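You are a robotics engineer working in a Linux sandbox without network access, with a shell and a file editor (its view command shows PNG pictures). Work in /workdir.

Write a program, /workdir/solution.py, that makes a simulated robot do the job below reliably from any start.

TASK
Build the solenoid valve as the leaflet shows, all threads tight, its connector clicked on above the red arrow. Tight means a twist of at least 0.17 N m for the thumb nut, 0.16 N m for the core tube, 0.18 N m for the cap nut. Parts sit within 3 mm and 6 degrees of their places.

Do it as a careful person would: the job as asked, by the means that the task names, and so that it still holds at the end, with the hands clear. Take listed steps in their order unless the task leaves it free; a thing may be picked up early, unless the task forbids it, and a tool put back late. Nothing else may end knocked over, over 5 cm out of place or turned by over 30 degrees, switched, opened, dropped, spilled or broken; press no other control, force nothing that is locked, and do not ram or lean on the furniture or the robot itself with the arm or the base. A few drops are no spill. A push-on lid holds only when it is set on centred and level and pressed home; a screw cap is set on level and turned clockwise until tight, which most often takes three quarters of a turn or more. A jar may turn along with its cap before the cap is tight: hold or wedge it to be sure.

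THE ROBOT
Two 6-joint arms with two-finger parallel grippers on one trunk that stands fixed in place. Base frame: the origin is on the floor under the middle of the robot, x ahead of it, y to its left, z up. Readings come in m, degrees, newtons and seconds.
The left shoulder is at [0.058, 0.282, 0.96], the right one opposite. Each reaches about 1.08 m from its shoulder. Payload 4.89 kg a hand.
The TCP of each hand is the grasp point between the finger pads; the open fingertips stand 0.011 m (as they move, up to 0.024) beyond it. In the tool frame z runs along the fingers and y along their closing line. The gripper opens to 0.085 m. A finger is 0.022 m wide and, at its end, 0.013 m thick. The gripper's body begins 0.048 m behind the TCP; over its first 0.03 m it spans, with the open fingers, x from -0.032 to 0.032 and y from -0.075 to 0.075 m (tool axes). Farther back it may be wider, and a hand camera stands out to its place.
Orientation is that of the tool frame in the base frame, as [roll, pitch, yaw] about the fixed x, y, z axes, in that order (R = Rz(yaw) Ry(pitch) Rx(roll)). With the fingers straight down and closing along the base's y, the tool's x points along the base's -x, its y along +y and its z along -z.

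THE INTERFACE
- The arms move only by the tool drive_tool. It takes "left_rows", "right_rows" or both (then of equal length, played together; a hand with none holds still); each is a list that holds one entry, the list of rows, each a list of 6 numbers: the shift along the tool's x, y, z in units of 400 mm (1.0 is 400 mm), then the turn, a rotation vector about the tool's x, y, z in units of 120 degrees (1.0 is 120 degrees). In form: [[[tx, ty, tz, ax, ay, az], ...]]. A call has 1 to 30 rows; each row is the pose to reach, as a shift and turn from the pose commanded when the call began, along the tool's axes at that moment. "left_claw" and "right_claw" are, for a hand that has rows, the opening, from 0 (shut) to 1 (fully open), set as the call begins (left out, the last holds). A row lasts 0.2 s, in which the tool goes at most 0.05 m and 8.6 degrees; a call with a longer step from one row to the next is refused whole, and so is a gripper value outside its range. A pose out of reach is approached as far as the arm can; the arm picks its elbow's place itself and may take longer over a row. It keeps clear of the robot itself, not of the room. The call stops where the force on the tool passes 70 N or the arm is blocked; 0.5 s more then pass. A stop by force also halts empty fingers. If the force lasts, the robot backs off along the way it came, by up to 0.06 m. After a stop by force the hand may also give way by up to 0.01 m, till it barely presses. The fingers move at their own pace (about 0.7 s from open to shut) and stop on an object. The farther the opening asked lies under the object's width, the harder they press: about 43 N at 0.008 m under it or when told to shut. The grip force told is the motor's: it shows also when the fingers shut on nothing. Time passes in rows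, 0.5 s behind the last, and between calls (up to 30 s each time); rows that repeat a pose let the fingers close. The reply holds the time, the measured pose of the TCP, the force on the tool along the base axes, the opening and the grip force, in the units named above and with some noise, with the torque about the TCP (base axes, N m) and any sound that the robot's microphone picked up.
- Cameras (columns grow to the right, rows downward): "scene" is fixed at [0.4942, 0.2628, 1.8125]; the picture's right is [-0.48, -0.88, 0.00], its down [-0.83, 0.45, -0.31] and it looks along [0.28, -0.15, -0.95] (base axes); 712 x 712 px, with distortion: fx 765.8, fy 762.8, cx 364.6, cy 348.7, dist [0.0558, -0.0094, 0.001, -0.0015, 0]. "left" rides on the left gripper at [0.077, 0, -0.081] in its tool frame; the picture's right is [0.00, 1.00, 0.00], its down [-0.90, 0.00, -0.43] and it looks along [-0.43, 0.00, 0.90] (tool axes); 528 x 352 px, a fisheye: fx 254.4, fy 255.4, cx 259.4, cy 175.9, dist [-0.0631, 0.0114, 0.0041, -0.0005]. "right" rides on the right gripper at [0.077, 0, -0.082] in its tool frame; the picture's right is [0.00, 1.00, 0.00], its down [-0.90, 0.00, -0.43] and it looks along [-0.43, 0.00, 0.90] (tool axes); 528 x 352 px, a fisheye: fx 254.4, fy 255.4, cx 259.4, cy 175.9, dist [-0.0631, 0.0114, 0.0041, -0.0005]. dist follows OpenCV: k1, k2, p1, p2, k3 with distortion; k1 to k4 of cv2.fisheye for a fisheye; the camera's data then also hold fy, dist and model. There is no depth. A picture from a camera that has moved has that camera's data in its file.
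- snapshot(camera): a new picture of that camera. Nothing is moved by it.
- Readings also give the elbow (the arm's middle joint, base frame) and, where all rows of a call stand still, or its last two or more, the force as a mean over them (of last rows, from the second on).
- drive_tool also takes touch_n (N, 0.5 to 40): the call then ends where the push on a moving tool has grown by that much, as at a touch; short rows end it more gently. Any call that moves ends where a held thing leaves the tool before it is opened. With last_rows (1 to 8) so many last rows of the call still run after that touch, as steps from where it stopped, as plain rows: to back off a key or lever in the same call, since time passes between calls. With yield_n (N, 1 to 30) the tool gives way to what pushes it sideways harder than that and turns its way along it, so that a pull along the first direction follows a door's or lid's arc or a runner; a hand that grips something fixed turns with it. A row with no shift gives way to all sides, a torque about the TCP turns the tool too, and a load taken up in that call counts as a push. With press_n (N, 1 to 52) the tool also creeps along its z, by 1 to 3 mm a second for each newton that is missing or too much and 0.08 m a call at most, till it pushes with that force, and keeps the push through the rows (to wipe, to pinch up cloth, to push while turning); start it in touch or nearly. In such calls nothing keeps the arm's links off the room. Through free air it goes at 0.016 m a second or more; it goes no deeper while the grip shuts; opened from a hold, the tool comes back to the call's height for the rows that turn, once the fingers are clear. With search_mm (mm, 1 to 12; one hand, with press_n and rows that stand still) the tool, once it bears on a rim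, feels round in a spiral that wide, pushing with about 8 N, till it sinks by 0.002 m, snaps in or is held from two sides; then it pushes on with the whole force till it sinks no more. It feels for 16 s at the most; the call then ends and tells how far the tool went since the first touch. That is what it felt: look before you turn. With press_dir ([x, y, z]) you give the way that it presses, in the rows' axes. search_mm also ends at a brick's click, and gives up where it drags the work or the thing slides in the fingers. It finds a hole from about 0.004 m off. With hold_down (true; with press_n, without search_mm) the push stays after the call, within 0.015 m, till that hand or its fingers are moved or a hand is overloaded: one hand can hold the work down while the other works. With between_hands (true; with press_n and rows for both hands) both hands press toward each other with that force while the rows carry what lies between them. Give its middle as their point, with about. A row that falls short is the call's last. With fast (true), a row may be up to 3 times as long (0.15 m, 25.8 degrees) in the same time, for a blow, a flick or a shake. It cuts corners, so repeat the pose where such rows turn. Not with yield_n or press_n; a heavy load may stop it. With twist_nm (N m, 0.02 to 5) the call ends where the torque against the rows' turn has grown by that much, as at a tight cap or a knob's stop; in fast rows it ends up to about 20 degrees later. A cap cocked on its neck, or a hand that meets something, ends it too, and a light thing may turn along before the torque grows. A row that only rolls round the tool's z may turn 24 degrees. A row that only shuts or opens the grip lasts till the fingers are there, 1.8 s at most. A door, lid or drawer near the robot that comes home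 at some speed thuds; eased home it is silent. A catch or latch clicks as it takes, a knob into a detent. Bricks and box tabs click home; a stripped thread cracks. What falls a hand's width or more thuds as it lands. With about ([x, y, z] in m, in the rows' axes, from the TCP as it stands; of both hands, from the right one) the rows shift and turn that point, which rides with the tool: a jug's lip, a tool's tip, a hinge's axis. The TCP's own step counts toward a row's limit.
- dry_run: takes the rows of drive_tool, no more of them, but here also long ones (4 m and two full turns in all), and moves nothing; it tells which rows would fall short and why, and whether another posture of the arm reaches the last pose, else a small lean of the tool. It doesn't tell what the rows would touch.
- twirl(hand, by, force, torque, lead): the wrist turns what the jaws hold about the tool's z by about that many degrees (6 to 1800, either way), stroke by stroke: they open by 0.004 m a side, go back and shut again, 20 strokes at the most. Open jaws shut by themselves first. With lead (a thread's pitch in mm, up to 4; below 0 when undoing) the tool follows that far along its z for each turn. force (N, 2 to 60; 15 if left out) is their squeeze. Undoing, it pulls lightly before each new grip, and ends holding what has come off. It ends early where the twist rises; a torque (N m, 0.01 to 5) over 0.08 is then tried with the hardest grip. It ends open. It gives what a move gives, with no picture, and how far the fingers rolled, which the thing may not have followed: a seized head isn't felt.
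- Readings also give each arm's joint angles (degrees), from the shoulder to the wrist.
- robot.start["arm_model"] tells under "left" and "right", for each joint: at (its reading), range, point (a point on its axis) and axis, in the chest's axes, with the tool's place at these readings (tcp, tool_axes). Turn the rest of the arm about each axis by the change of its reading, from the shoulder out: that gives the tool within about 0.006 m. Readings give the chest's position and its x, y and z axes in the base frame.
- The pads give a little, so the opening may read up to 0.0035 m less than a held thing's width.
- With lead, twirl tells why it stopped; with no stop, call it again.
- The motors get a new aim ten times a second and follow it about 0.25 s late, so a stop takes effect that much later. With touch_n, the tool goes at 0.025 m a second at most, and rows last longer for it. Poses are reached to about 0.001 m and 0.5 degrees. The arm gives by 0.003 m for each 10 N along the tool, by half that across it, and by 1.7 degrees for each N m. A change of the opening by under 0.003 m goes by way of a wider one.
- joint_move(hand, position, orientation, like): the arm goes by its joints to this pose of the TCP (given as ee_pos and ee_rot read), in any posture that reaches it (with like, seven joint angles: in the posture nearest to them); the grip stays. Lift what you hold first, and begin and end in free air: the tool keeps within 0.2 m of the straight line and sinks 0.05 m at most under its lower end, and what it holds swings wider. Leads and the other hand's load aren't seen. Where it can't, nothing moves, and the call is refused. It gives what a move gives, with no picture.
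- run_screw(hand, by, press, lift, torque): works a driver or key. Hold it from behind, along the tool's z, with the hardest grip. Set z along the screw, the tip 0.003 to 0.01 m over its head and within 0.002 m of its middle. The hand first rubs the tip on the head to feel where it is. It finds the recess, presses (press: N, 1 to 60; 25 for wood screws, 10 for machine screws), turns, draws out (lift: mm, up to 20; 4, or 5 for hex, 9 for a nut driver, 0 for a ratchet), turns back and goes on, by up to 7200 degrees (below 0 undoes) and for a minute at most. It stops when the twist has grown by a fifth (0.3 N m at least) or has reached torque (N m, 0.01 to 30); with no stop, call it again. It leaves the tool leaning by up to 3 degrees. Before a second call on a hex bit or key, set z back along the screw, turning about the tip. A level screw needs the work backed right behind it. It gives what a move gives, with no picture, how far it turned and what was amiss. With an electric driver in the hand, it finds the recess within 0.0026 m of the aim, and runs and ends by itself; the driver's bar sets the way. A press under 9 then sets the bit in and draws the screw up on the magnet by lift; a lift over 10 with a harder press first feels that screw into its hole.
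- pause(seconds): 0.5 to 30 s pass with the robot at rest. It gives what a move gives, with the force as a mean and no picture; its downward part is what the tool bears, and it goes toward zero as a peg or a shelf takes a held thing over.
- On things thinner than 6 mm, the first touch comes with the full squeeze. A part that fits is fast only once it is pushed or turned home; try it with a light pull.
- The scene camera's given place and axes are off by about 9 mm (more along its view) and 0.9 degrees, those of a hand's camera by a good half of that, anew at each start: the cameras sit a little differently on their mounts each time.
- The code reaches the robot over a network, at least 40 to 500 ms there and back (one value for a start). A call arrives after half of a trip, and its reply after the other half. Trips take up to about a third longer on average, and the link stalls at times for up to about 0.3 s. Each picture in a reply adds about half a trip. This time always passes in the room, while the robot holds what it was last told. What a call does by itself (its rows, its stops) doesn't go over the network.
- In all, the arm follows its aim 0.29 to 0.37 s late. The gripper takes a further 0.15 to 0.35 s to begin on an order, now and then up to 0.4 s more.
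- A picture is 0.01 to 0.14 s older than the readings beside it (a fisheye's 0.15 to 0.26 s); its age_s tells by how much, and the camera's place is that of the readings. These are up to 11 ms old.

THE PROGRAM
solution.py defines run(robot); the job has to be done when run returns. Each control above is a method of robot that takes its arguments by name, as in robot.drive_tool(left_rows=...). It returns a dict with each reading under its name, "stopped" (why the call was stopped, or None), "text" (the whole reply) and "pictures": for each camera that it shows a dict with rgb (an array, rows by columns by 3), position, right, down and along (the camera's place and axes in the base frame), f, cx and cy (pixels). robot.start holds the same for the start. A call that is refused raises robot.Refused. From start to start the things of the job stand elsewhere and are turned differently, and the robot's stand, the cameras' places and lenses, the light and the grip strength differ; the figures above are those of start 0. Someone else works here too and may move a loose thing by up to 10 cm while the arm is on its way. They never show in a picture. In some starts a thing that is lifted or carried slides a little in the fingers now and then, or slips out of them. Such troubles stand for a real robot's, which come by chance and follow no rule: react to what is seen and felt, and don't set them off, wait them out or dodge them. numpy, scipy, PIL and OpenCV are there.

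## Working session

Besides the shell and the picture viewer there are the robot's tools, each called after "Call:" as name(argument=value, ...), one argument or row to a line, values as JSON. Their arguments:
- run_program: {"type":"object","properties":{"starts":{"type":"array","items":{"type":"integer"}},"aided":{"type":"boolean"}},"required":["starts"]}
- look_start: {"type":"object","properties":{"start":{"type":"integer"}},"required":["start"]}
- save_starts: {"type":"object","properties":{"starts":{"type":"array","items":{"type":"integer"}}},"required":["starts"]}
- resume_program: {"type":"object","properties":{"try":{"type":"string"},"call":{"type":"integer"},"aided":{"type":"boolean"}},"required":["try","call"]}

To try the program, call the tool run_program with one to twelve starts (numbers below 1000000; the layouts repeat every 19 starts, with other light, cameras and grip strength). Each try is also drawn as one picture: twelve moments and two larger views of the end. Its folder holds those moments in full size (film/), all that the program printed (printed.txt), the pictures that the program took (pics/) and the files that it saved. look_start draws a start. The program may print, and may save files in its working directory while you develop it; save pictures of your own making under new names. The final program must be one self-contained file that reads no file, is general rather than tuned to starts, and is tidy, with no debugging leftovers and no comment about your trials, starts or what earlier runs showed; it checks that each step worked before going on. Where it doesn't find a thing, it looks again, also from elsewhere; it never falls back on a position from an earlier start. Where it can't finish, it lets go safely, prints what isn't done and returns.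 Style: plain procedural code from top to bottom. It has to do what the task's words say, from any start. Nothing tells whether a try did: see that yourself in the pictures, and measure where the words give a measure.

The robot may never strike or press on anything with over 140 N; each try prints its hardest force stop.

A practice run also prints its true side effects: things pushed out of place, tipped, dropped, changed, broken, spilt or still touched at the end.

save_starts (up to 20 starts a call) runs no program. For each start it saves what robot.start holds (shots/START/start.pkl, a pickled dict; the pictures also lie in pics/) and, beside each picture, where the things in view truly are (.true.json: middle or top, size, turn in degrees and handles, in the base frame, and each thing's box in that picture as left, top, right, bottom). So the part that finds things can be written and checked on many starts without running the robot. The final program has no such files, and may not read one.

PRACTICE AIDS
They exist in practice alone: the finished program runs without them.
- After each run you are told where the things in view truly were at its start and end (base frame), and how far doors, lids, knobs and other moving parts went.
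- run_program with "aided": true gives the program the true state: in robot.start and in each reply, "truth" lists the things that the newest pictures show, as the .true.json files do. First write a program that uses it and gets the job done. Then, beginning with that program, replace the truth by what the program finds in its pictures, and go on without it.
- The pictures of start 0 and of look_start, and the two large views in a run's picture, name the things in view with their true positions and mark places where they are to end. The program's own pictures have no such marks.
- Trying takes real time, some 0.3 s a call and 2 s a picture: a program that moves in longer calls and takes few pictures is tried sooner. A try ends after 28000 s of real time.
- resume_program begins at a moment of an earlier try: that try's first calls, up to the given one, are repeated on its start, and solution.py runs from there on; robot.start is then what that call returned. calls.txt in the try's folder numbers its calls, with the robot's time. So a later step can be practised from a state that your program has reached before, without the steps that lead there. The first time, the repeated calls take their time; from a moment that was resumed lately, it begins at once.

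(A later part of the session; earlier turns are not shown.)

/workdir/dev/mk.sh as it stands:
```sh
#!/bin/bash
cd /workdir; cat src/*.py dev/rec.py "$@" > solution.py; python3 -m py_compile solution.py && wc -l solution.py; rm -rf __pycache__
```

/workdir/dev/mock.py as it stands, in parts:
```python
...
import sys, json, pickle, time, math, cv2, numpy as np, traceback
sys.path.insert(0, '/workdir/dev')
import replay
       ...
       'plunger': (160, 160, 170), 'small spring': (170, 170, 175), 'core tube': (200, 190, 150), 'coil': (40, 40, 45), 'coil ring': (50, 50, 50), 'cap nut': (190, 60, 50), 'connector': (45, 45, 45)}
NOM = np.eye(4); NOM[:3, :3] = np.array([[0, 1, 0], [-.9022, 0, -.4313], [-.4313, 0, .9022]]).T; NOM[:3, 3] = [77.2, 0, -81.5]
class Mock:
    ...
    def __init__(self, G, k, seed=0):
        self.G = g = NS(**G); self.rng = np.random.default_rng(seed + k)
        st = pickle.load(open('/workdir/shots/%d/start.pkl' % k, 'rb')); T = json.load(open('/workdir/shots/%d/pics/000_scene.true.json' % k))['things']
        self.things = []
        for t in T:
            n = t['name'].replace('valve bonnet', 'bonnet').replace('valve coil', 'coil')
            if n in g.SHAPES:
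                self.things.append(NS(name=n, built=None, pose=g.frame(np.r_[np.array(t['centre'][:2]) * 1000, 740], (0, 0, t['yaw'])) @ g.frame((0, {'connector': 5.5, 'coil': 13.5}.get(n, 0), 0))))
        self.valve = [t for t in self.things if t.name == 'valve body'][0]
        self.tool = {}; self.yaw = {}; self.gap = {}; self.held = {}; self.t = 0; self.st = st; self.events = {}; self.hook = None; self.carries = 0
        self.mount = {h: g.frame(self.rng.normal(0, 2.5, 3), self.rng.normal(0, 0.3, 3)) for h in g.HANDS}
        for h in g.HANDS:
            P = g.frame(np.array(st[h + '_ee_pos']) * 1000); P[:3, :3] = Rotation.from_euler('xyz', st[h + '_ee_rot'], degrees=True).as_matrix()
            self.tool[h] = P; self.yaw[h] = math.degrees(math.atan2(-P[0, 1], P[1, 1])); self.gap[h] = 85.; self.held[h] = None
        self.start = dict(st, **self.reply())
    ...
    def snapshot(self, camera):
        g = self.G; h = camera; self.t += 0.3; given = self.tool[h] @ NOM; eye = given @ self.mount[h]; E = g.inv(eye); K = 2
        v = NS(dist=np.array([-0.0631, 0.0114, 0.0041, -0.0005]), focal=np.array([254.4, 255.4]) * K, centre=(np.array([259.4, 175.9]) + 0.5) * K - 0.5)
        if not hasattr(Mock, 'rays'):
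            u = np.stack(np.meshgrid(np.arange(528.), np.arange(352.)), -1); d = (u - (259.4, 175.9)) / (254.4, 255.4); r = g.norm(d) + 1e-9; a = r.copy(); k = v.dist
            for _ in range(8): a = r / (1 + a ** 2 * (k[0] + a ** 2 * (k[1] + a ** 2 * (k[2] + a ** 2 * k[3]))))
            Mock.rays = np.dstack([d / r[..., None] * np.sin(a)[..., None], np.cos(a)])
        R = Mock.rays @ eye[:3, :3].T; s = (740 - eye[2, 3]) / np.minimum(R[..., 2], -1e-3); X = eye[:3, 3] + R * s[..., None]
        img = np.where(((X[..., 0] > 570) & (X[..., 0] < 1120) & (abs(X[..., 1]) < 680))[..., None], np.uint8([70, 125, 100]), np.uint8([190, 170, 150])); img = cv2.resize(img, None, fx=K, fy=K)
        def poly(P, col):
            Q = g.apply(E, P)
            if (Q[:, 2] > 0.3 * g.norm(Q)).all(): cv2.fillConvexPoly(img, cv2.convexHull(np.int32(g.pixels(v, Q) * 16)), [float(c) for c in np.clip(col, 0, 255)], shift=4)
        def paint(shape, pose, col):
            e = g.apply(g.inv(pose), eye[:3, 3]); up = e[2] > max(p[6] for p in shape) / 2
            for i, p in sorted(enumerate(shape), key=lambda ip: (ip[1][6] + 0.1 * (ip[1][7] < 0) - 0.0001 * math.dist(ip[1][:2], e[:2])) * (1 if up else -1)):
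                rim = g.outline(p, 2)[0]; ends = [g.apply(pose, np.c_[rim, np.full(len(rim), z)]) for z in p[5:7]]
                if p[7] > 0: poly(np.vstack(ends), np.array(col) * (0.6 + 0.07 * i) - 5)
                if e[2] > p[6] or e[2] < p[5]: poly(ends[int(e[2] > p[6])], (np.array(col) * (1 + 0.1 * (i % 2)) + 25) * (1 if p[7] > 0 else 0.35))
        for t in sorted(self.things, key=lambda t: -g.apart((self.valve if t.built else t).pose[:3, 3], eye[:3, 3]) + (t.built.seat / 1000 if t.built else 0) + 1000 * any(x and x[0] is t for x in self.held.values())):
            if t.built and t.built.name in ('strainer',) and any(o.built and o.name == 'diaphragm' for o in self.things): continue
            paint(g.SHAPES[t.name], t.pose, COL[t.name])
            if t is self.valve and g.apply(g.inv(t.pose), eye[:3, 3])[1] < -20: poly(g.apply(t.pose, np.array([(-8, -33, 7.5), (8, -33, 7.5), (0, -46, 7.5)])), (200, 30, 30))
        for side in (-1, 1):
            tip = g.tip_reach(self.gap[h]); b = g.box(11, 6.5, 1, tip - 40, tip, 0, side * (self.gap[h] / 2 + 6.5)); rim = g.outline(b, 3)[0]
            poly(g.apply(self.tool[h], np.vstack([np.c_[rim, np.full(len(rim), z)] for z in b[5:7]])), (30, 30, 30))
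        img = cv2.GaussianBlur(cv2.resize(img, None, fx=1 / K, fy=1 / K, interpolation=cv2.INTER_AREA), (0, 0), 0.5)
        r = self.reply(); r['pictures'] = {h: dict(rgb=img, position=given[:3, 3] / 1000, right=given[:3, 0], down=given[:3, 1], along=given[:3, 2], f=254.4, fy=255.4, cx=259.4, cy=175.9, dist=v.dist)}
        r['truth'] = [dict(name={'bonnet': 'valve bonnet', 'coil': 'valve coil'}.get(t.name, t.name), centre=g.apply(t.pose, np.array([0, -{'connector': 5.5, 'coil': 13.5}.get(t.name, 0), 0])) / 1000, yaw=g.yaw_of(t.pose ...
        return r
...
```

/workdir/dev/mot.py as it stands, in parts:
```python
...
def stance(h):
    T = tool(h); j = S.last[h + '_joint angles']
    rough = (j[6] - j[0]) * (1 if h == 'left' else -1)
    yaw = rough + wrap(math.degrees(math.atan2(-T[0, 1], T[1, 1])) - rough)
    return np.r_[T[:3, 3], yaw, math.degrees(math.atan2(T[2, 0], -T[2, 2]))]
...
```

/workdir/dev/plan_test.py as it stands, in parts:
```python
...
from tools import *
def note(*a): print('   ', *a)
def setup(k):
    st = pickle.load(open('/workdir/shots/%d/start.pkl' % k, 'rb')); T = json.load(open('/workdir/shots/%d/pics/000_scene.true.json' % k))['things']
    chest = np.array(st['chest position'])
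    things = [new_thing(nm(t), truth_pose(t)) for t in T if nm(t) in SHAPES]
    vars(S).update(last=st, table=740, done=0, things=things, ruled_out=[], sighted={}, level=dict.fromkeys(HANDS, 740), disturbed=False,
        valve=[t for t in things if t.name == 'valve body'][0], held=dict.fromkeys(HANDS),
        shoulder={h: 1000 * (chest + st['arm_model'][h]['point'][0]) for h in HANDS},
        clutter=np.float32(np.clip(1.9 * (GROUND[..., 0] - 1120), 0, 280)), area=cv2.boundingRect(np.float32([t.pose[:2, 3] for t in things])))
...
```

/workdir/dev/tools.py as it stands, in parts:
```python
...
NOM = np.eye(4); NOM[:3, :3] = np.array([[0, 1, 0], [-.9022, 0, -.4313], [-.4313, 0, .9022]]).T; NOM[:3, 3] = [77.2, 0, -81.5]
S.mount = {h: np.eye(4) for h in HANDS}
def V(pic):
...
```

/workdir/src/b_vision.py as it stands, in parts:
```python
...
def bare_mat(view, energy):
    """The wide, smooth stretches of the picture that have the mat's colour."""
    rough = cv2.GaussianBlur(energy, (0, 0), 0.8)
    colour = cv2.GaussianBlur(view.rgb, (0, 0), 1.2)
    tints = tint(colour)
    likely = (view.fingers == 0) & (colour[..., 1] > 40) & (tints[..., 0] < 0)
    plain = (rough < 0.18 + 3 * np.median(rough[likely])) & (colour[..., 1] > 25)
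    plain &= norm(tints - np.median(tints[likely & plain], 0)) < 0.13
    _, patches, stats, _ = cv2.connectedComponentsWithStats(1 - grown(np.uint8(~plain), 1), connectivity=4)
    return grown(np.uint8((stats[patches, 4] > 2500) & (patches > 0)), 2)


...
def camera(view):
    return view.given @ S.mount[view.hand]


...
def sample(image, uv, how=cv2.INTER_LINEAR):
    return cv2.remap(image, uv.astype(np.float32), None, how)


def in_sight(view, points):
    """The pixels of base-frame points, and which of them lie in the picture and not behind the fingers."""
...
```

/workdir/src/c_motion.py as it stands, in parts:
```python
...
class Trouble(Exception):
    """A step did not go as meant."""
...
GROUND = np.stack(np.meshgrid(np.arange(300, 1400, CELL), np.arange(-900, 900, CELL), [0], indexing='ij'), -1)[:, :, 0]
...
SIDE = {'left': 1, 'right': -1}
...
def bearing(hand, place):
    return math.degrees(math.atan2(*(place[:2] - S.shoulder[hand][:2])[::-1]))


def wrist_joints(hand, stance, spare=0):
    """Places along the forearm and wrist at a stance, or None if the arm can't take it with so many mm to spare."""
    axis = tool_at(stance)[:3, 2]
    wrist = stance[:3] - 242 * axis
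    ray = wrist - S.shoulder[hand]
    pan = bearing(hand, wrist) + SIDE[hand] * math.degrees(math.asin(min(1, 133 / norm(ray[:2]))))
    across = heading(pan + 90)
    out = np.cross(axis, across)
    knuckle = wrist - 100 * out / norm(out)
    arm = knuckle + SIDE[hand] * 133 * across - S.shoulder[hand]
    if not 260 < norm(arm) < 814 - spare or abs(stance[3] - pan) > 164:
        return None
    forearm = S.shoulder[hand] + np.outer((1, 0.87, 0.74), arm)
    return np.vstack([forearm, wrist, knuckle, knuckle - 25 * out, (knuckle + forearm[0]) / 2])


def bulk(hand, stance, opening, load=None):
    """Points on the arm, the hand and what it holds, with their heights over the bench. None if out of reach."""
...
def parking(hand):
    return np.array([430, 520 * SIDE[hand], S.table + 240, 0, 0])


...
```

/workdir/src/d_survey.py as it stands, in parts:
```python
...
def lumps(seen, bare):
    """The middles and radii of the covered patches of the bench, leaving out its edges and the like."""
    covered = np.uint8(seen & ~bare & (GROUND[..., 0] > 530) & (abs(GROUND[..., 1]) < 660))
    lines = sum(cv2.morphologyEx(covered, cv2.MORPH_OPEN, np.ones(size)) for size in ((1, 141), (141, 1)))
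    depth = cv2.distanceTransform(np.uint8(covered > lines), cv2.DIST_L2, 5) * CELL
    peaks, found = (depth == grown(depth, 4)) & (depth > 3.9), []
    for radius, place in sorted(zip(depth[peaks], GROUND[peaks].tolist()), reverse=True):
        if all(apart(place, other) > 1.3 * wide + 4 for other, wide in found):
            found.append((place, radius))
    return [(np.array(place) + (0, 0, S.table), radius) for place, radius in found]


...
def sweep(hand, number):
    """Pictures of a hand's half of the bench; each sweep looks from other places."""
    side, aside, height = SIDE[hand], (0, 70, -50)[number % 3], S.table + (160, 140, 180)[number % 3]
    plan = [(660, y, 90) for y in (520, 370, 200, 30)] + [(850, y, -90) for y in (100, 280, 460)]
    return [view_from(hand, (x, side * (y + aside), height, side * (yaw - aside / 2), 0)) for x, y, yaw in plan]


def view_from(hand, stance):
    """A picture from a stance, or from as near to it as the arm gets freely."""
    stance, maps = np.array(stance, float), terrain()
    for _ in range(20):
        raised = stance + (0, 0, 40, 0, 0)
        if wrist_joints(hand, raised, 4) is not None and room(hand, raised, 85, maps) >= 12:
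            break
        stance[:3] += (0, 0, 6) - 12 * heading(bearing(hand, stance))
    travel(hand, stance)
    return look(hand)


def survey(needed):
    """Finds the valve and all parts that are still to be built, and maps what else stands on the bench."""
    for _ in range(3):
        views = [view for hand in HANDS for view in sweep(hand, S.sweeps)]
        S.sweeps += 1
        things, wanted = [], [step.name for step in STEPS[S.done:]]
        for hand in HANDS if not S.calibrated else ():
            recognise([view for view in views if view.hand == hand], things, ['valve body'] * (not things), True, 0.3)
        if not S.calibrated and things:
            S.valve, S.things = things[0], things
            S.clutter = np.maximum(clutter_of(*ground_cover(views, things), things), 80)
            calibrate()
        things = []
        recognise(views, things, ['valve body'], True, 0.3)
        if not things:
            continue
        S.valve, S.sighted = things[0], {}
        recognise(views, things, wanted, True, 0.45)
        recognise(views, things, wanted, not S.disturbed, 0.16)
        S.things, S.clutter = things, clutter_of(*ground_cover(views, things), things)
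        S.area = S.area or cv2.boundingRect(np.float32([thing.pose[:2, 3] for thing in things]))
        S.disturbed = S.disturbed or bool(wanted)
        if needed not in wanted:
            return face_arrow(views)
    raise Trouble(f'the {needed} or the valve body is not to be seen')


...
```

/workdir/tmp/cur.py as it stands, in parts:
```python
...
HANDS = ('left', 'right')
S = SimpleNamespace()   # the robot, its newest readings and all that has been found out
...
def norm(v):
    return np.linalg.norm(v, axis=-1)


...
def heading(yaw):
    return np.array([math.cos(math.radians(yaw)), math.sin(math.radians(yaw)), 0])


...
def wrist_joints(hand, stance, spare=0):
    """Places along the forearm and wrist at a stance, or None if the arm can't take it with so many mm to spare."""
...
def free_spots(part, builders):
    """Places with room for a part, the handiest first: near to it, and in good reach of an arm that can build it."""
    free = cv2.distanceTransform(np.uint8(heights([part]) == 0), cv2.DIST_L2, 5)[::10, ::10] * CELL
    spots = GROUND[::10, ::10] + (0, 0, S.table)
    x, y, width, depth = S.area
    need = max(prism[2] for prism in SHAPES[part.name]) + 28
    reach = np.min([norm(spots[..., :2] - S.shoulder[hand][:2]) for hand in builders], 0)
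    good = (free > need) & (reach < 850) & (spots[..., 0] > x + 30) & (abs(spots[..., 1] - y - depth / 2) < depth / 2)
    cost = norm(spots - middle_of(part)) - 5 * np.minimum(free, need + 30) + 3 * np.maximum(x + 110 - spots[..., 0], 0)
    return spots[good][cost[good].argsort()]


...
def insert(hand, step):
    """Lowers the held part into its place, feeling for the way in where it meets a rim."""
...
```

```bash
cd /workdir && python3 - <<'EOF'
import re
def sub(f, a, b, n=1):
    s = open(f).read(); assert s.count(a) >= 1, (f, a); open(f, 'w').write(s.replace(a, b) if n == 0 else s.replace(a, b, n))
f='src/c_motion.py'
sub(f, """    if not 260 < norm(arm) < 814 - spare or abs(stance[3] - pan) > 164:
        return None
    forearm = S.shoulder[hand] + np.outer((1, 0.87, 0.74), arm)
""", """    forearm = S.shoulder[hand] + np.outer((1, 0.87, 0.74), arm)
    if not 260 < norm(arm) < 814 - spare or abs(stance[3] - pan) > 164 or \\
            min(forearm[0, 1] - 78 - spare, wrist[1] - 105, stance[1] - 110) < S.wall:
        return None
""")
sub(f, "return np.array([430, 520 * SIDE[hand], S.table + 240, 0, 0])", "return np.array([430, 380 * SIDE[hand], S.table + 240, 0, 0])")
f='src/d_survey.py'
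sub(f, "covered = np.uint8(seen & ~bare & (GROUND[..., 0] > 530) & (abs(GROUND[..., 1]) < 660))",
       "covered = np.uint8(seen & ~bare & (GROUND[..., 0] > 530) & (GROUND[..., 1] > S.wall + 60) & (GROUND[..., 1] < 660))")
sub(f, """    plan = [(660, y, 90) for y in (520, 370, 200, 30)] + [(850, y, -90) for y in (100, 280, 460)]
    return [view_from(hand, (x, side * (y + aside), height, side * (yaw - aside / 2), 0)) for x, y, yaw in plan]
""", """    end = 520 if hand == 'left' else -S.wall - 200
    plan = [(660, y, 90) for y in np.linspace(end, 30, 4)] + [(850, y, -90) for y in np.linspace(100, end - 40, 3)]
    return [view_from(hand, (x, side * (y + aside), height, side * (yaw - aside / 2), 0)) for x, y, yaw in plan]
""")
sub(f, """        stance[:3] += (0, 0, 6) - 12 * heading(bearing(hand, stance))
""", """        way = (480, 270 * SIDE[hand]) - stance[:2]
        stance[:3] += (*12 * way / norm(way), 6)
""")
sub(f, '''def survey(needed):''', '''def find_wall():
    """A wall stands just beyond the bench's right end, which shows as a long straight edge."""
    ys, borne, count = np.arange(-850, -450, 1.5), 0, 8
    lines = np.stack(np.meshgrid(np.arange(630, 1000, 5.0), ys, [S.table]), -1)[:, :, 0]
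    for x, height in ((740, 230), (780, 150), (680, 190)):
        view = view_from('right', (x, -320, S.table + height, 0, 0))
        uv, sighted = in_sight(view, lines)
        along = np.gradient(uv, axis=1)
        double = 2 * np.arctan2(along[..., 0], -along[..., 1])
        borne += ((sample(view.field, uv) * np.dstack([np.cos(double), np.sin(double)])).sum(2) * sighted).sum(1)
        count += sighted.sum(1)
        score = borne / count
        end = ys[score.argmax()]
        note('wall', end, score.max(), score[abs(ys - end) > 12].max())
        if score.max() > 0.1 + 1.3 * score[abs(ys - end) > 12].max():
            S.wall = end - 55
            return
    raise Trouble('the end of the bench is not to be seen')


def survey(needed):''')
sub(f, """    for _ in range(3):
        views = [view for hand in HANDS for view in sweep""", """    if not S.sweeps:
        find_wall()
    for _ in range(3):
        views = [view for hand in HANDS for view in sweep""")
f='src/b_vision.py'
sub(f, """    likely = (view.fingers == 0) & (colour[..., 1] > 40) & (tints[..., 0] < 0)
    plain = (rough < 0.18 + 3 * np.median(rough[likely])) & (colour[..., 1] > 25)
    plain &= norm(tints - np.median(tints[likely & plain], 0)) < 0.13
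""", """    bench = np.stack(np.meshgrid(np.arange(620, 1100, 8), np.arange(S.wall + 70, 560, 8), [S.table]), -1).reshape(-1, 3)
    uv, sighted = in_sight(view, bench[norm(bench - camera(view)[:3, 3]).argsort()])
    likely = tuple(np.int32(uv[sighted][:900]).T[::-1])
    plain = (rough < 0.18 + 3 * np.median(rough[likely])) & (colour[..., 1] > 25)
    plain &= norm(tints - np.median(tints[likely][plain[likely]], 0)) < 0.13
""")
sub('src/f_build.py', "table=740, done=0,", "table=740, wall=-900, done=0,")
sub('dev/tools.py', "S.mount = {h: np.eye(4) for h in HANDS}", "S.mount = {h: np.eye(4) for h in HANDS}; S.table = 740; S.wall = -600")
sub('dev/plan_test.py', "    chest = np", "    S.wall = EDGE[k] - 55\n    chest = np")
sub('dev/plan_test.py', "def note", "EDGE=[-606,-550,-703,-603,-591,-587,-706,-600,-700,-685,-602,-654,-560,-556,-646,-604,-697,-565,-542]\ndef note")
sub('dev/mock.py', "NOM = np.eye", "EDGE=[-606,-550,-703,-603,-591,-587,-706,-600,-700,-685,-602,-654,-560,-556,-646,-604,-697,-565,-542]\nNOM = np.eye")
sub('dev/mock.py', "(abs(X[..., 1]) < 680))", "(X[..., 1] < 680) & (X[..., 1] > self.edge))")
sub('dev/mock.py', "self.G = g = NS(**G);", "self.G = g = NS(**G); self.edge = EDGE[k];")
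EOF
export OMP_NUM_THREADS=1; timeout 200 python3 dev/mock.py 1 -v 2>&1 | cut -c1-200 | head -8 & timeout 300 python3 dev/plan_test.py 1 2 3 12 14 16 17; wait
```

```text
1 4.8s small spring restage r lean 0 by 141; coil ring restage r lean 0 by 243; cap nut restage r lean 15 by 351
2 3.0s plunger restage r lean -25 by 152
3 6.1s plunger restage l lean 15 by 128; small spring restage r lean 0 by 183; coil restage r lean 0 by 224; coil ring restage r lean 0 by 295; cap nut restage r lean -25 by 475; connector restage r lean 0 by 241
12 2.8s cap nut restage r lean -25 by 143; connector restage r lean -15 by 108
14 2.3s coil restage r lean 0 by 65
16 3.1s strainer restage l lean -15 by 126; coil restage r lean 0 by 7
17 5.0s thumb nut NOBUILDER; core tube restage r lean 0 by 342; coil NOBUILDER; coil ring restage r lean 0 by 241; cap nut restage r lean 0 by 374; connector restage r lean 0 by 128
```

```bash
cd /workdir && cat > dev/ed.py <<'EOF'
def sub(f, a, b, n=1):
    f = f if '/' in f else __import__('glob').glob('/workdir/src/%s*' % f)[0]
    s = open(f).read(); assert s.count(a) >= 1, (f, a)
    assert n == 0 or s.count(a) == 1, ('ambiguous', a)
    open(f, 'w').write(s.replace(a, b))
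def fn(f, name, text):
    """Replaces a whole top-level function."""
    import re
    f = __import__('glob').glob('/workdir/src/%s*' % f)[0]
    s = open(f).read(); m = re.search(r'^def %s\(.*?(?=^\S|\Z)' % name, s[s.index('def %s(' % name):].replace('def', 'def', 1), re.S | re.M) 
    i = s.index('\ndef %s(' % name) + 1
    m = re.search(r'\n\n\n(?=\S)', s[i:]); j = i + m.start() if m else len(s.rstrip('\n'))
    new = text.strip('\n')
    open(f, 'w').write(s[:i] + new + s[j:] if new else s[:i].rstrip('\n') + s[j:])
EOF
python3 - <<'EOF'
import sys; sys.path.insert(0,'/workdir/dev')
from ed import *
sub('e', """    reach = np.min([norm(spots[..., :2] - S.shoulder[hand][:2]) for hand in builders], 0)
    good = (free > need) & (reach < 850) & (spots[..., 0] > x + 30) & (abs(spots[..., 1] - y - depth / 2) < depth / 2)
""", """    good = (free > need) & (spots[..., 0] > x + 30) & (abs(spots[..., 1] - y - depth / 2) < depth / 2)
    good[good] = [any(wrist_joints(hand, np.r_[spot + (0, 0, 90), 0, 0], 35) is not None for hand in builders)
                  for spot in spots[good]]
""")
EOF
dev/mk.sh; export OMP_NUM_THREADS=1; timeout 60 python3 -u dev/mock.py 1 -v > tmp/o.txt 2>&1; head -7 tmp/o.txt | cut -c1-200; (nohup nice python3 -u dev/mock.py 13 15 17 10 11 3 8 16 1 2 4 5 6 7 9 12 14 18 > tmp/mock_all.txt 2>&1 &)
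```

```text
1366 solution.py
  [3] wall -548.5 0.84 0.03 
  [33] seen valve body 0.5 [823.29 130.81 740.  ] 21 0 <true [825. 127. 740.] yaw -159 tilt 0>
  [50] calibrated left [824.99 127.03 740.21] 21.03 [0.62 2.72 1.29] [0.87, 0.75, 0.77, 0.74, 0.73, 0.8, 0.74, 0.82] <true [825. 127. 740.] yaw -159 tilt 0>
  [67] calibrated right [824.9  126.92 740.5 ] 21.04 [-1.35  2.06  1.16] [0.8, 0.8, 0.77, 0.77, 0.76, 0.77, 0.86, 0.83] <true [825. 127. 740.] yaw -159 tilt 0>
  [67] seen valve body 0.71 [825.07 127.14 740.36] 21 0 <true [825. 127. 740.] yaw -159 tilt 0>
```

Call:
run_program(
  starts=[0,2,13,16],
  aided=true,
)

```text
start 0: the program ran to its end; ended at 2199 s after 662 calls; force stops 0; side effects: none; picture: runs/015_start0/film.png
truly, at the start (base frame, m): valve body middle [0.775, 0.136, 0.77], turned -17.0 degrees; strainer middle [0.643, 0.008, 0.748], turned -50.0 degrees; diaphragm middle [0.829, 0.361, 0.748], turned -73.0 degrees; large spring middle [0.797, 0.426, 0.748], turned -179.0 degrees; valve bonnet middle [0.671, 0.365, 0.755], turned 61.0 degrees; plunger middle [0.841, -0.124, 0.759], turned -3.0 degrees; small spring middle [0.829, -0.241, 0.747], turned 36.0 degrees; valve coil middle [0.729, -0.04, 0.761], turned 53.0 degrees; coil ring middle [0.755, -0.179, 0.744], turned 22.0 degrees; thumb nut middle [0.761, 0.356, 0.751], turned 53.0 degrees; thumb nut middle [0.647, 0.139, 0.751], turned -143.0 degrees; core tube middle [0.888, -0.299, 0.777], turned 84.0 degrees; cap nut middle [0.828, -0.39, 0.747], turned 43.0 degrees; connector middle [0.673, -0.254, 0.755], turned 178.0 degrees
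truly, at the end (base frame, m): valve body middle [0.775, 0.136, 0.77], turned -17.0 degrees; valve bonnet middle [0.775, 0.135, 0.795], turned 163.0 degrees; valve coil middle [0.729, -0.041, 0.761], turned 54.0 degrees; coil ring middle [0.755, -0.179, 0.744], turned 22.0 degrees; thumb nut middle [0.729, 0.15, 0.799], turned 29.0 degrees; thumb nut middle [0.821, 0.122, 0.799], turned -165.0 degrees; core tube middle [0.775, 0.135, 0.839], turned 124.0 degrees; cap nut middle [0.828, -0.39, 0.747], turned 43.0 degrees; connector middle [0.673, -0.254, 0.755], turned 178.0 degrees
While setting down: the plunger is not in the fingers
Not done: coil, coil ring, cap nut, connector

start 2: the program ran to its end; ended at 651 s after 246 calls; force stops 0; side effects: none; picture: runs/015_start2/film.png
truly, at the start (base frame, m): valve body middle [0.766, -0.104, 0.77], turned -94.0 degrees; strainer middle [0.636, 0.163, 0.748], turned -155.0 degrees; diaphragm middle [0.888, -0.087, 0.748], turned 88.0 degrees; large spring middle [0.672, -0.162, 0.748], turned -35.0 degrees; valve bonnet middle [0.75, 0.079, 0.755], turned 86.0 degrees; plunger middle [1.052, -0.388, 0.759], turned -118.0 degrees; small spring middle [0.67, 0.039, 0.747], turned 169.0 degrees; valve coil middle [0.733, -0.269, 0.761], turned -76.0 degrees; coil ring middle [0.819, -0.326, 0.744], turned -141.0 degrees; thumb nut middle [0.817, 0.257, 0.751], turned -74.0 degrees; thumb nut middle [0.66, -0.076, 0.751], turned 164.0 degrees; core tube middle [0.677, -0.342, 0.777], turned -54.0 degrees; cap nut middle [0.629, -0.194, 0.747], turned 88.0 degrees; connector middle [0.769, -0.432, 0.755], turned -122.0 degrees
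truly, at the end (base frame, m): valve body middle [0.766, -0.104, 0.77], turned -94.0 degrees; diaphragm middle [0.766, -0.105, 0.782], turned 107.0 degrees; large spring middle [0.672, -0.162, 0.748], turned -35.0 degrees; valve bonnet middle [0.75, 0.079, 0.755], turned 86.0 degrees; plunger middle [1.052, -0.388, 0.759], turned -118.0 degrees; small spring middle [0.67, 0.039, 0.747], turned 169.0 degrees; valve coil middle [0.733, -0.269, 0.761], turned -76.0 degrees; coil ring middle [0.819, -0.326, 0.744], turned -141.0 degrees; thumb nut middle [0.817, 0.257, 0.751], turned -74.0 degrees; thumb nut middle [0.66, -0.076, 0.751], turned 164.0 degrees; core tube middle [0.677, -0.342, 0.777], turned -54.0 degrees; cap nut middle [0.629, -0.194, 0.747], turned 88.0 degrees; connector middle [0.769, -0.432, 0.755], turned -122.0 degrees
Not done: large spring, bonnet, thumb nut, thumb nut, plunger, small spring, core tube, coil, coil ring, cap nut, connector

start 13: the program ran to its end; ended at 675 s after 263 calls; force stops 0; side effects: none; picture: runs/015_start13/film.png
truly, at the start (base frame, m): valve body middle [0.883, -0.017, 0.77], turned 179.0 degrees; strainer middle [0.894, 0.244, 0.748], turned 36.0 degrees; diaphragm middle [0.698, 0.239, 0.748], turned 140.0 degrees; large spring middle [0.836, 0.151, 0.748], turned 49.0 degrees; valve bonnet middle [0.879, 0.403, 0.755], turned 42.0 degrees; plunger middle [0.798, -0.124, 0.759], turned -122.0 degrees; small spring middle [0.743, -0.049, 0.747], turned -150.0 degrees; valve coil middle [0.862, -0.274, 0.761], turned -55.0 degrees; coil ring middle [0.687, -0.043, 0.744], turned 145.0 degrees; thumb nut middle [0.843, 0.076, 0.751], turned -35.0 degrees; thumb nut middle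 [0.703, 0.047, 0.751], turned -40.0 degrees; core tube middle [0.865, -0.11, 0.777], turned -137.0 degrees; cap nut middle [0.704, -0.194, 0.747], turned 135.0 degrees; connector middle [0.897, -0.192, 0.755], turned 60.0 degrees
truly, at the end (base frame, m): valve body middle [0.838, -0.016, 0.77], turned 157.0 degrees; strainer middle [0.894, 0.244, 0.748], turned 36.0 degrees; diaphragm middle [0.698, 0.239, 0.748], turned 140.0 degrees; large spring middle [0.836, 0.151, 0.748], turned 49.0 degrees; valve bonnet middle [0.879, 0.403, 0.755], turned 42.0 degrees; plunger middle [0.798, -0.124, 0.759], turned -122.0 degrees; small spring middle [0.743, -0.049, 0.747], turned -150.0 degrees; valve coil middle [0.862, -0.274, 0.761], turned -55.0 degrees; coil ring middle [0.687, -0.043, 0.744], turned 145.0 degrees; thumb nut middle [0.843, 0.076, 0.751], turned -35.0 degrees; thumb nut middle [0.703, 0.047, 0.751], turned -40.0 degrees; core tube middle [0.865, -0.11, 0.777], turned -137.0 degrees; cap nut middle [0.704, -0.194, 0.747], turned 135.0 degrees; connector middle [0.897, -0.192, 0.755], turned 60.0 degrees
Not done: strainer, diaphragm, large spring, bonnet, thumb nut, thumb nut, plunger, small spring, core tube, coil, coil ring, cap nut, connector

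start 16: the program ran to its end; ended at 941 s after 366 calls; force stops 0; side effects: none; picture: runs/015_start16/film.png
truly, at the start (base frame, m): valve body middle [0.716, -0.051, 0.77], turned 38.0 degrees; strainer middle [0.92, -0.016, 0.748], turned 90.0 degrees; diaphragm middle [0.903, 0.148, 0.748], turned -88.0 degrees; large spring middle [0.82, 0.129, 0.748], turned -47.0 degrees; valve bonnet middle [0.745, 0.232, 0.755], turned 92.0 degrees; plunger middle [0.838, -0.319, 0.759], turned 170.0 degrees; small spring middle [0.733, -0.214, 0.747], turned 128.0 degrees; valve coil middle [0.87, -0.583, 0.761], turned 93.0 degrees; coil ring middle [0.759, -0.531, 0.744], turned 94.0 degrees; thumb nut middle [0.678, 0.294, 0.751], turned 44.0 degrees; thumb nut middle [0.877, -0.102, 0.751], turned -36.0 degrees; core tube middle [0.851, -0.174, 0.777], turned 159.0 degrees; cap nut middle [0.782, -0.246, 0.747], turned 54.0 degrees; connector middle [0.913, -0.291, 0.755], turned -11.0 degrees
truly, at the end (base frame, m): valve body middle [0.716, -0.051, 0.77], turned 38.0 degrees; strainer middle [0.84, 0.04, 0.748], turned 91.0 degrees; diaphragm middle [0.903, 0.148, 0.748], turned -88.0 degrees; large spring middle [0.82, 0.129, 0.748], turned -47.0 degrees; valve bonnet middle [0.745, 0.232, 0.755], turned 92.0 degrees; plunger middle [0.838, -0.319, 0.759], turned 170.0 degrees; small spring middle [0.733, -0.214, 0.747], turned 128.0 degrees; valve coil middle [0.87, -0.583, 0.761], turned 93.0 degrees; coil ring middle [0.759, -0.531, 0.744], turned 94.0 degrees; thumb nut middle [0.678, 0.294, 0.751], turned 44.0 degrees; thumb nut middle [0.921, -0.149, 0.751], turned -36.0 degrees; core tube middle [0.851, -0.174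, 0.777], turned 159.0 degrees; cap nut middle [0.782, -0.246, 0.747], turned 54.0 degrees; connector middle [0.913, -0.291, 0.755], turned -11.0 degrees
Not done: strainer, diaphragm, large spring, bonnet, thumb nut, thumb nut, plunger, small spring, core tube, coil, coil ring, cap nut, connector
```

```bash
cd /workdir; cat > dev/notes.sh <<'EOF'
#!/bin/bash
# notes.sh run [pattern to keep] [width]
grep '^#' runs/$1/log.txt | sed 's/np.float64(\([^)]*\))/\1/g; s/  */ /g; s/^# //; s/\[ /[/g; s/ \]/]/g' | grep -E "${2:-.}" | cut -c1-${3:-170}
EOF
chmod +x dev/notes.sh; dev/notes.sh 015_start0 | grep -v ' seen ' | head -130
```

```text
[3 6s] wall -602.5 0.67 0.19 
[50 109s] calibrated left [775.32 135.24 739.15] 162.87 [0.92 -2.58 1.5] [0.78, 0.78, 0.77, 0.73, 0.72, 0.78, 0.73, 0.75] <true [775. 136. 740.] yaw -17 tilt 0>
[67 149s] calibrated right [775.33 136.15 740.7] 162.91 [5.22 4.58 -5.07] [0.71, 0.73, 0.72, 0.75, 0.73, 0.69, 0.74, 0.73] <true [775. 136. 740.] yaw -17 tilt 0>
[67 149s] arrow 338 0 
[67 149s] plan strainer build left [642.55 7.02 774.67 0. 0.] -10.0 
[67 149s] sighted left [775.33 135.25 739.15] -17.13 0.75 <true [775. 136. 740.] yaw -17 tilt 0>
[73 192s] examined strainer [0.73] {'core tube': 0.02, 'large spring': 0.62, 'small spring': 0.24, 'plunger': 0.19} 
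[73 192s] found strainer [642.76 7.55 739.15] 0.0 0 <true [643. 8. 740.] yaw -50 tilt 0>
[73 192s] plan strainer build left [642.76 7.55 773.9 0. 0.] -10.0 
[76 199s] held strainer [0.14 0. 35.85] 17.8 42.4 
[78 203s] hold strainer slid -1.1 yaw 0.0 sup 0.34 0.43 <true [775. 136. 792.] yaw -59 tilt 0>
[78 203s] valve [-0.07 0.12] yaw -0.20 sup 0.71 
[84 212s] down strainer aimed [-0.35 -0.2] at [-0.26 -0.76] over stop 4.2 [-0.5 -0.4 0.3] 
[85 222s] searched [-0.54 1.57] over stop 0.2 [0.38 0.69 6.64] stopped in row 12 (left hand): it sank and bears again, or is held from two sides; the commanded pose is no
[91 230s] inspected strainer [-1.46 1.24 0.48] tilt 4.2 yaw 0.1 [0.73 0.54 0.49 0.2 0.19 0.2] <true [775. 137. 756.] yaw -57 tilt 0>
[91 230s] plan diaphragm build left [829.07 361.15 772.53 -90. 0.] -70.0 
[95 236s] examined diaphragm [0.9] {'coil ring': 0.42} 
[95 236s] found diaphragm [828.98 360.96 739.15] -0.0 0 <true [829. 361. 740.] yaw -73 tilt 0>
[95 236s] plan diaphragm build left [828.98 360.96 771.75 -90. 0.] -70.0 
[99 244s] held diaphragm [-0.75 0. 31.04] 12.1 35.7 
[101 248s] hold diaphragm slid -0.7 yaw 0.0 sup 0.65 0.67 <true [778. 135. 793.] yaw -52 tilt 1>
[101 248s] valve [-0.22 -0.14] yaw 0.33 sup 0.70 
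[105 255s] down diaphragm aimed [0.15 -0.13] at [0.15 -0.03] over stop 0.1 [0.3 0.4 1.4] 
[111 264s] inspected diaphragm [-0.22 -0.26 0.81] tilt 0.7 yaw -0.0 [0.81 0.79 0.66 0.31 0.14 0.01] <true [775. 135. 774.] yaw -52 tilt 0>
[111 264s] plan large spring build left [797.44 425.84 767.67 10. 0.] -10.0 
[115 272s] examined large spring [0.35] {'core tube': 0.02, 'small spring': 0.16, 'plunger': 0.11} 
[115 272s] found large spring [796.26 425.59 739.15] -0.0 0 <true [797. 426. 740.] yaw -179 tilt 0>
[115 272s] plan large spring build left [796.26 425.59 766.9 10. 0.] -10.0 
[118 278s] held large spring [-0.58 0. 27.35] 16.5 28.5 
[120 283s] hold large spring slid -2.7 yaw 0.0 sup 0.16 0.37 <true [775. 135. 805.] yaw 161 tilt 0>
[120 283s] valve [0.06 0.24] yaw -0.24 sup 0.75 
[122 287s] down large spring aimed [0.31 0.17] at [0.41 -0.13] over stop 12.8 [-1.3 0.3 -1.6] 
[123 305s] searched [-0.04 0.26] over stop 1.0 [-0.89 0.43 6.5] None 
[130 315s] inspected large spring [0.53 -0.69 0.99] tilt 1.1 yaw -0.0 [0.3 0.49 0.33 0.09 0.07 0.03] <true [775. 134. 779.] yaw 159 tilt 0>
[130 315s] plan bonnet build left [670.38 363.67 772.5 -90. 0.] 11.57 
[134 322s] examined bonnet [0.71] {} 
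[134 322s] found bonnet [670.16 363.78 739.15] -118.9 0 <true [671. 365. 740.] yaw 61 tilt 0>
[134 322s] plan bonnet build left [670.16 363.78 771.73 -90. 0.] 11.78 
[138 331s] held bonnet [0.01 0. 32.85] 35.9 39.6 
[140 336s] hold bonnet slid 5.7 yaw 2.1 sup 0.15 0.49 <true [776. 136. 808.] yaw 165 tilt 0>
[140 336s] valve [0.55 0.26] yaw -0.37 sup 0.78 
[148 349s] down bonnet aimed [-0.3 -0.16] at [0.3 0.04] over stop -0.1 [1.1 0.8 -5.3] 
[153 358s] inspected bonnet [-0.53 -0.69 0.94] tilt 0.2 yaw -0.2 [0.62 0.63 0.62 0.26 0.21 0.16] <true [775. 135. 780.] yaw 163 tilt 0>
[153 358s] plan thumb nut build left [646.57 137.64 773.88 -70. 0.] -70.0 
[157 365s] examined thumb nut [0.29] {'core tube': 0.04, 'connector': 0.06, 'cap nut': 0.12} 
[157 365s] found thumb nut [646.41 138.33 739.15] -0.0 0 <true [647. 139. 740.] yaw -143 tilt 0>
[157 365s] plan thumb nut build left [646.41 138.33 773.11 -70. 0.] -70.0 
[160 372s] held thumb nut [0.78 0. 35.44] 24.4 34.5 
[162 376s] hold thumb nut slid -0.1 yaw -0.0 sup 0.50 0.50 <true [822. 122. 812.] yaw -143 tilt 0>
[162 376s] valve [-0.84 -0.73] yaw 0.37 sup 0.58 
[165 381s] down thumb nut aimed [-0.15 -0.16] at [-0.35 0.14] over stop 0.0 [-1.4 0.2 0.6] 
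[183 598s] screwed thumb nut 2167.0 the twist at the wrist rose to the torque asked for 
[188 606s] inspected thumb nut [-0.12 -0.06 0.9] tilt 1.7 yaw 0.0 [0.61 0.61 0.59 0.24 0.22 0.01] <true [821. 122. 788.] yaw -165 tilt 0>
[188 606s] plan thumb nut build left [760.93 355.98 773.88 -10. 0.] -10.0 
[192 612s] examined thumb nut [0.48] {'core tube': 0.06, 'connector': 0.13, 'cap nut': 0.13} 
[192 612s] found thumb nut [760.89 355.5 739.15] 0.0 0 <true [761. 356. 740.] yaw 53 tilt 0>
[192 612s] plan thumb nut build left [760.89 355.5 773.11 -10. 0.] -10.0 
[195 618s] held thumb nut [0.17 0. 34.25] 25.1 38.3 
[197 623s] hold thumb nut slid -1.2 yaw 0.0 sup 0.46 0.56 <true [729. 150. 812.] yaw 53 tilt 1>
[197 623s] valve [0.25 -0.08] yaw -0.05 sup 0.60 
[202 630s] down thumb nut aimed [-0. -0.3] at [-0.18 0.52] over stop -0.0 [0.3 1. 1.3] 
[222 848s] screwed thumb nut 2187.0 the twist at the wrist rose to the torque asked for 
[226 854s] inspected thumb nut [0.06 0.29 1.31] tilt 0.5 yaw -0.0 [0.59 0.59 0.59 0.14 0.09 0.04] <true [729. 150. 788.] yaw 29 tilt 0>
[226 854s] plan plunger build right [841.21 -124. 775.22 0. 0.] 0.0 
[235 879s] sighted right [774.9 135.81 740.7] -16.98 0.64 <true [775. 136. 740.] yaw -17 tilt 0>
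[239 892s] examined plunger [0.39] {'core tube': 0.02, 'small spring': 0.17} 
[239 892s] found plunger [841.57 -124.25 740.7] -0.0 0 <true [841. -124. 740.] yaw -3 tilt 0>
[239 892s] plan plunger build right [841.57 -124.25 775.99 0. 0.] 0.0 
[242 898s] held plunger [-0.63 0. 35.7] 14.1 34.3 
[243 903s] TROUBLE plunger the right hand was stopped: stopped in row 20 (right hand): the held thing left the tool; the commanded pose is now the measured one 
[274 963s] arrow 357 0 
[274 963s] plan plunger build left [798.98 45.3 775.22 30. 0.] 20.0 
[283 1016s] sighted left [774.83 135.22 739.15] -17.03 0.63 <true [775. 136. 740.] yaw -17 tilt 0>
[287 1025s] examined plunger [0.65, 0.56, 0.16] {'core tube': 0.02, 'small spring': 0.46} 
[287 1025s] found plunger [798.75 45.56 739.15] -0.0 0 <true [799. 46. 740.] yaw -13 tilt 0>
[287 1025s] plan plunger build left [798.75 45.56 774.45 30. 0.] 20.0 
[291 1034s] held plunger [-0.22 0. 36.24] 14.2 33.8 
[293 1037s] hold plunger slid -0.7 yaw 0.0 sup 0.35 0.38 <true [776. 134. 821.] yaw -23 tilt 1>
[293 1037s] valve [0.14 0.13] yaw -0.42 sup 0.66 
[297 1044s] down plunger aimed [-0.06 -0.23] at [-0.46 -0.13] over stop 0.1 [-0.2 0.2 0.4] 
[302 1051s] inspected plunger [-0.88 -0.29 0.7] tilt 1.3 yaw 0.0 [0.58 0.58 0.4 0.25 0.22 0.19] <true [775. 135. 802.] yaw -23 tilt 0>
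[302 1051s] TROUBLE small spring no way to take hold of the small spring 
[332 1111s] arrow 0 378 
[332 1111s] plan small spring restage right [829.72 -239.33 766.23 -100. 0.] [820. -20. 766.23 -100. 0.] 
[337 1150s] examined small spring [0.5, 0.32] {} 
[337 1150s] found small spring [828.73 -240.86 740.7] -0.0 0 <true [829. -241. 740.] yaw 36 tilt 0>
[337 1150s] plan small spring restage right [828.73 -240.86 767. -110. 0.] [820. -20. 766.23 -110. 0.] 
[341 1159s] held small spring [0.61 0. 25.8] 11.7 30.6 
[343 1166s] set down small spring 0.27 
[344 1167s] plan small spring build left [819.88 -20.34 766.23 0. 0.] -10.0 
[354 1192s] sighted left [774.82 135.15 739.15] -17.07 0.62 <true [775. 136. 740.] yaw -17 tilt 0>
[358 1203s] examined small spring [0.28, 0.28] {} 
[358 1203s] found small spring [820.69 -20.67 739.15] 0.0 0 <true [820. -20. 740.] yaw 25 tilt 0>
[358 1203s] plan small spring build left [820.69 -20.67 765.45 0. 0.] -10.0 
[361 1209s] held small spring [0.46 0. 26.15] 11.5 30.1 
[363 1214s] hold small spring slid -1.6 yaw 0.0 sup 0.30 0.49 <true [775. 136. 854.] yaw 14 tilt 0>
[363 1214s] valve [0.37 -0.08] yaw -0.03 sup 0.67 
[366 1219s] down small spring aimed [-0.17 -0.31] at [-0.27 -0.31] over stop 1.6 [-0.4 0.3 0.9] 
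[367 1236s] searched [2.39 -1.47] over stop 1.8 [-0.07 -0.04 6.93] None 
[368 1253s] searched [5.1 -0.85] over stop 1.8 [-0.77 0.59 7.05] None 
[370 1255s] hold small spring slid 0.3 yaw 0.0 sup 0.45 0.46 <true [779. 135. 848.] yaw 10 tilt 2>
[370 1255s] valve [0.06 -0.54] yaw 0.08 sup 0.70 
[376 1265s] down small spring aimed [-0.3 -0.35] at [0.3 0.35] over stop 1.4 [0.4 -0.2 0.5] 
[381 1273s] inspected small spring [0.4 -0.15 0.67] tilt 0.7 yaw 0.0 [0.49 0.5 0.3 0.2 0.19 -0.] <true [774. 136. 834.] yaw 9 tilt 0>
[381 1273s] plan core tube restage right [888.9 -298.5 789.11 -140. 0.] [820. -0. 789.11 -140. 0.] 
[386 1290s] examined core tube [0.55, 0.06, 0.07] {} 
[386 1290s] found core tube [887.17 -299.12 740.7] -0.0 0 <true [888. -299. 740.] yaw 84 tilt 0>
[386 1290s] plan core tube restage right [887.17 -299.12 789.89 -160. 0.] [820. 0. 789.11 -130. 0.] 
[389 1300s] held core tube [0.25 0. 48.4] 18.9 34.2 
[390 1306s] TROUBLE core tube the right hand fell short of its aim 
[393 1314s] set down core tube 18.11 
[425 1377s] arrow 0 159 
[425 1377s] plan core tube restage right [880.94 -298.56 789.11 -100. 0.] [820. -0. 789.11 -100. 0.] 
[430 1417s] examined core tube [0.69, 0.1, 0.1] {} 
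[430 1417s] found core tube [880.01 -299.2 740.7] -0.0 0 <true [880. -300. 740.] yaw 125 tilt 0>
[430 1417s] plan core tube restage right [880.01 -299.2 789.89 -10. 0.] [820. 0. 789.11 -10. 0.] 
[433 1429s] held core tube [0.74 0. 48.8] 18.4 34.0 
[435 1436s] set down core tube 0.39 
[436 1439s] plan core tube build left [818.22 -0. 789.11 0. 0.] -10.0 
[445 1463s] sighted left [774.93 135.23 739.15] -17.09 0.61 <true [775. 136. 740.] yaw -17 tilt 0>
[449 1474s] examined core tube [0.55, 0.15, 0.07] {} 
[449 1474s] found core tube [819.03 -0.65 739.15] -0.0 0 <true [819. 0. 740.] yaw 126 tilt 0>
[449 1474s] plan core tube build left [819.03 -0.65 788.34 0. 0.] -10.0 
[453 1484s] held core tube [-0.25 0. 48.64] 18.6 34.0 
[455 1488s] hold core tube slid -1.1 yaw -0.0 sup 0.29 0.39 <true [774. 136. 861.] yaw 116 tilt 1>
[455 1488s] valve [0.02 -0.37] yaw 0.11 sup 0.68 
[459 1498s] down core tube aimed [0.42 0.12] at [-0.37 -0.29] over stop 0.0 [-0.3 -0.7 -0.4] 
[466 1631s] screwed core tube 1410.0 the twist at the wrist rose to the torque asked for 
[470 1637s] inspected core tube [-0.66 -0.71 1.26] tilt 0.1 yaw 0.0 [0.57 0.57 0.52 0.37 0.26 0.22] <true [775. 135. 802.] yaw 124 tilt 0>
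[470 1637s] plan coil build left [697.08 -32.66 776.9 -36.77 0.] -107.09 
```

```bash
cd /workdir && cut -c1-200 tmp/mock_all.txt | grep -v ' plan ' | head -60
```

```text
  [67] drag right 46 180 -24 [880.75 -16.89 775.39 179.03 -15.  ] 
   MOCK [286] hand right hits coil
  [288] TROUBLE coil the coil is not gripped as meant 
  [319] TROUBLE coil the red arrow is not to be seen 
   MOCK [364] hand right hits coil
  [366] TROUBLE coil the coil is not gripped as meant 
   MOCK [412] hand right hits coil
  [414] TROUBLE coil the coil is not gripped as meant 
  [445] TROUBLE coil the red arrow is not to be seen 
Not done: coil, coil ring, cap nut, connector
layout 13 built 9 calls 448 t 1353 cpu 398
  [67] drag right 16 170 0 [869.59 -93.92 773.24   3.96   0.  ] 
  [155] TROUBLE bonnet no way to take hold of the bonnet 
  [186] TROUBLE bonnet no way to take hold of the bonnet 
  [217] TROUBLE bonnet no way to take hold of the bonnet 
  [247] TROUBLE bonnet no way to take hold of the bonnet 
  [278] TROUBLE bonnet no way to take hold of the bonnet 
Not done: bonnet, thumb nut, thumb nut, plunger, small spring, core tube, coil, coil ring, cap nut, connector
layout 15 built 3 calls 281 t 551 cpu 624
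  [67] drag left 28 190 -24 [862.76  24.81 773.13 -20.99   0.  ] 
  [86] TROUBLE strainer the valve body is not where it was 
   MOCK [339] hand right hits coil
  [341] TROUBLE coil the coil is not gripped as meant 
   MOCK [386] hand right hits coil
  [388] TROUBLE coil the coil is not gripped as meant 
   MOCK [434] hand right hits coil
  [436] TROUBLE coil the coil is not gripped as meant 
   MOCK [482] hand right hits coil
  [484] TROUBLE coil the coil is not gripped as meant 
   MOCK [529] hand right hits coil
  [531] TROUBLE coil the coil is not gripped as meant 
Not done: coil, coil ring, cap nut, connector
layout 17 built 9 calls 534 t 1539 cpu 785
  [67] drag right 16 180 0 [846.59 -52.1  773.   -79.01   0.  ] 
   MOCK [303] hand right hits coil
  [305] TROUBLE coil the coil is not gripped as meant 
   MOCK [351] hand right hits coil
  [353] TROUBLE coil the coil is not gripped as meant 
  [384] TROUBLE coil the red arrow is not to be seen 
   MOCK [429] hand right hits coil
  [431] TROUBLE coil the coil is not gripped as meant 
   MOCK [477] hand right hits coil
  [479] TROUBLE coil the coil is not gripped as meant 
Not done: coil, coil ring, cap nut, connector
layout 10 built 9 calls 482 t 1427 cpu 475
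   MOCK [253] hand right hits core tube
  [305] TROUBLE coil the coil is not where it seemed to be 
   MOCK [351] hand right hits coil
  [353] TROUBLE coil the coil is not gripped as meant 
   MOCK [398] hand right hits coil
  [400] TROUBLE coil the coil is not gripped as meant 
   MOCK [446] hand right hits coil
  [448] TROUBLE coil the coil is not gripped as meant 
   MOCK [494] hand right hits coil
  [496] TROUBLE coil the coil is not gripped as meant 
Not done: coil, coil ring, cap nut, connector
layout 11 built 9 calls 499 t 1456 cpu 805
  [137] TROUBLE large spring the valve body is not where it was 
  [180] TROUBLE large spring the valve body is not where it was 
  [223] TROUBLE large spring the valve body is not where it was 
```

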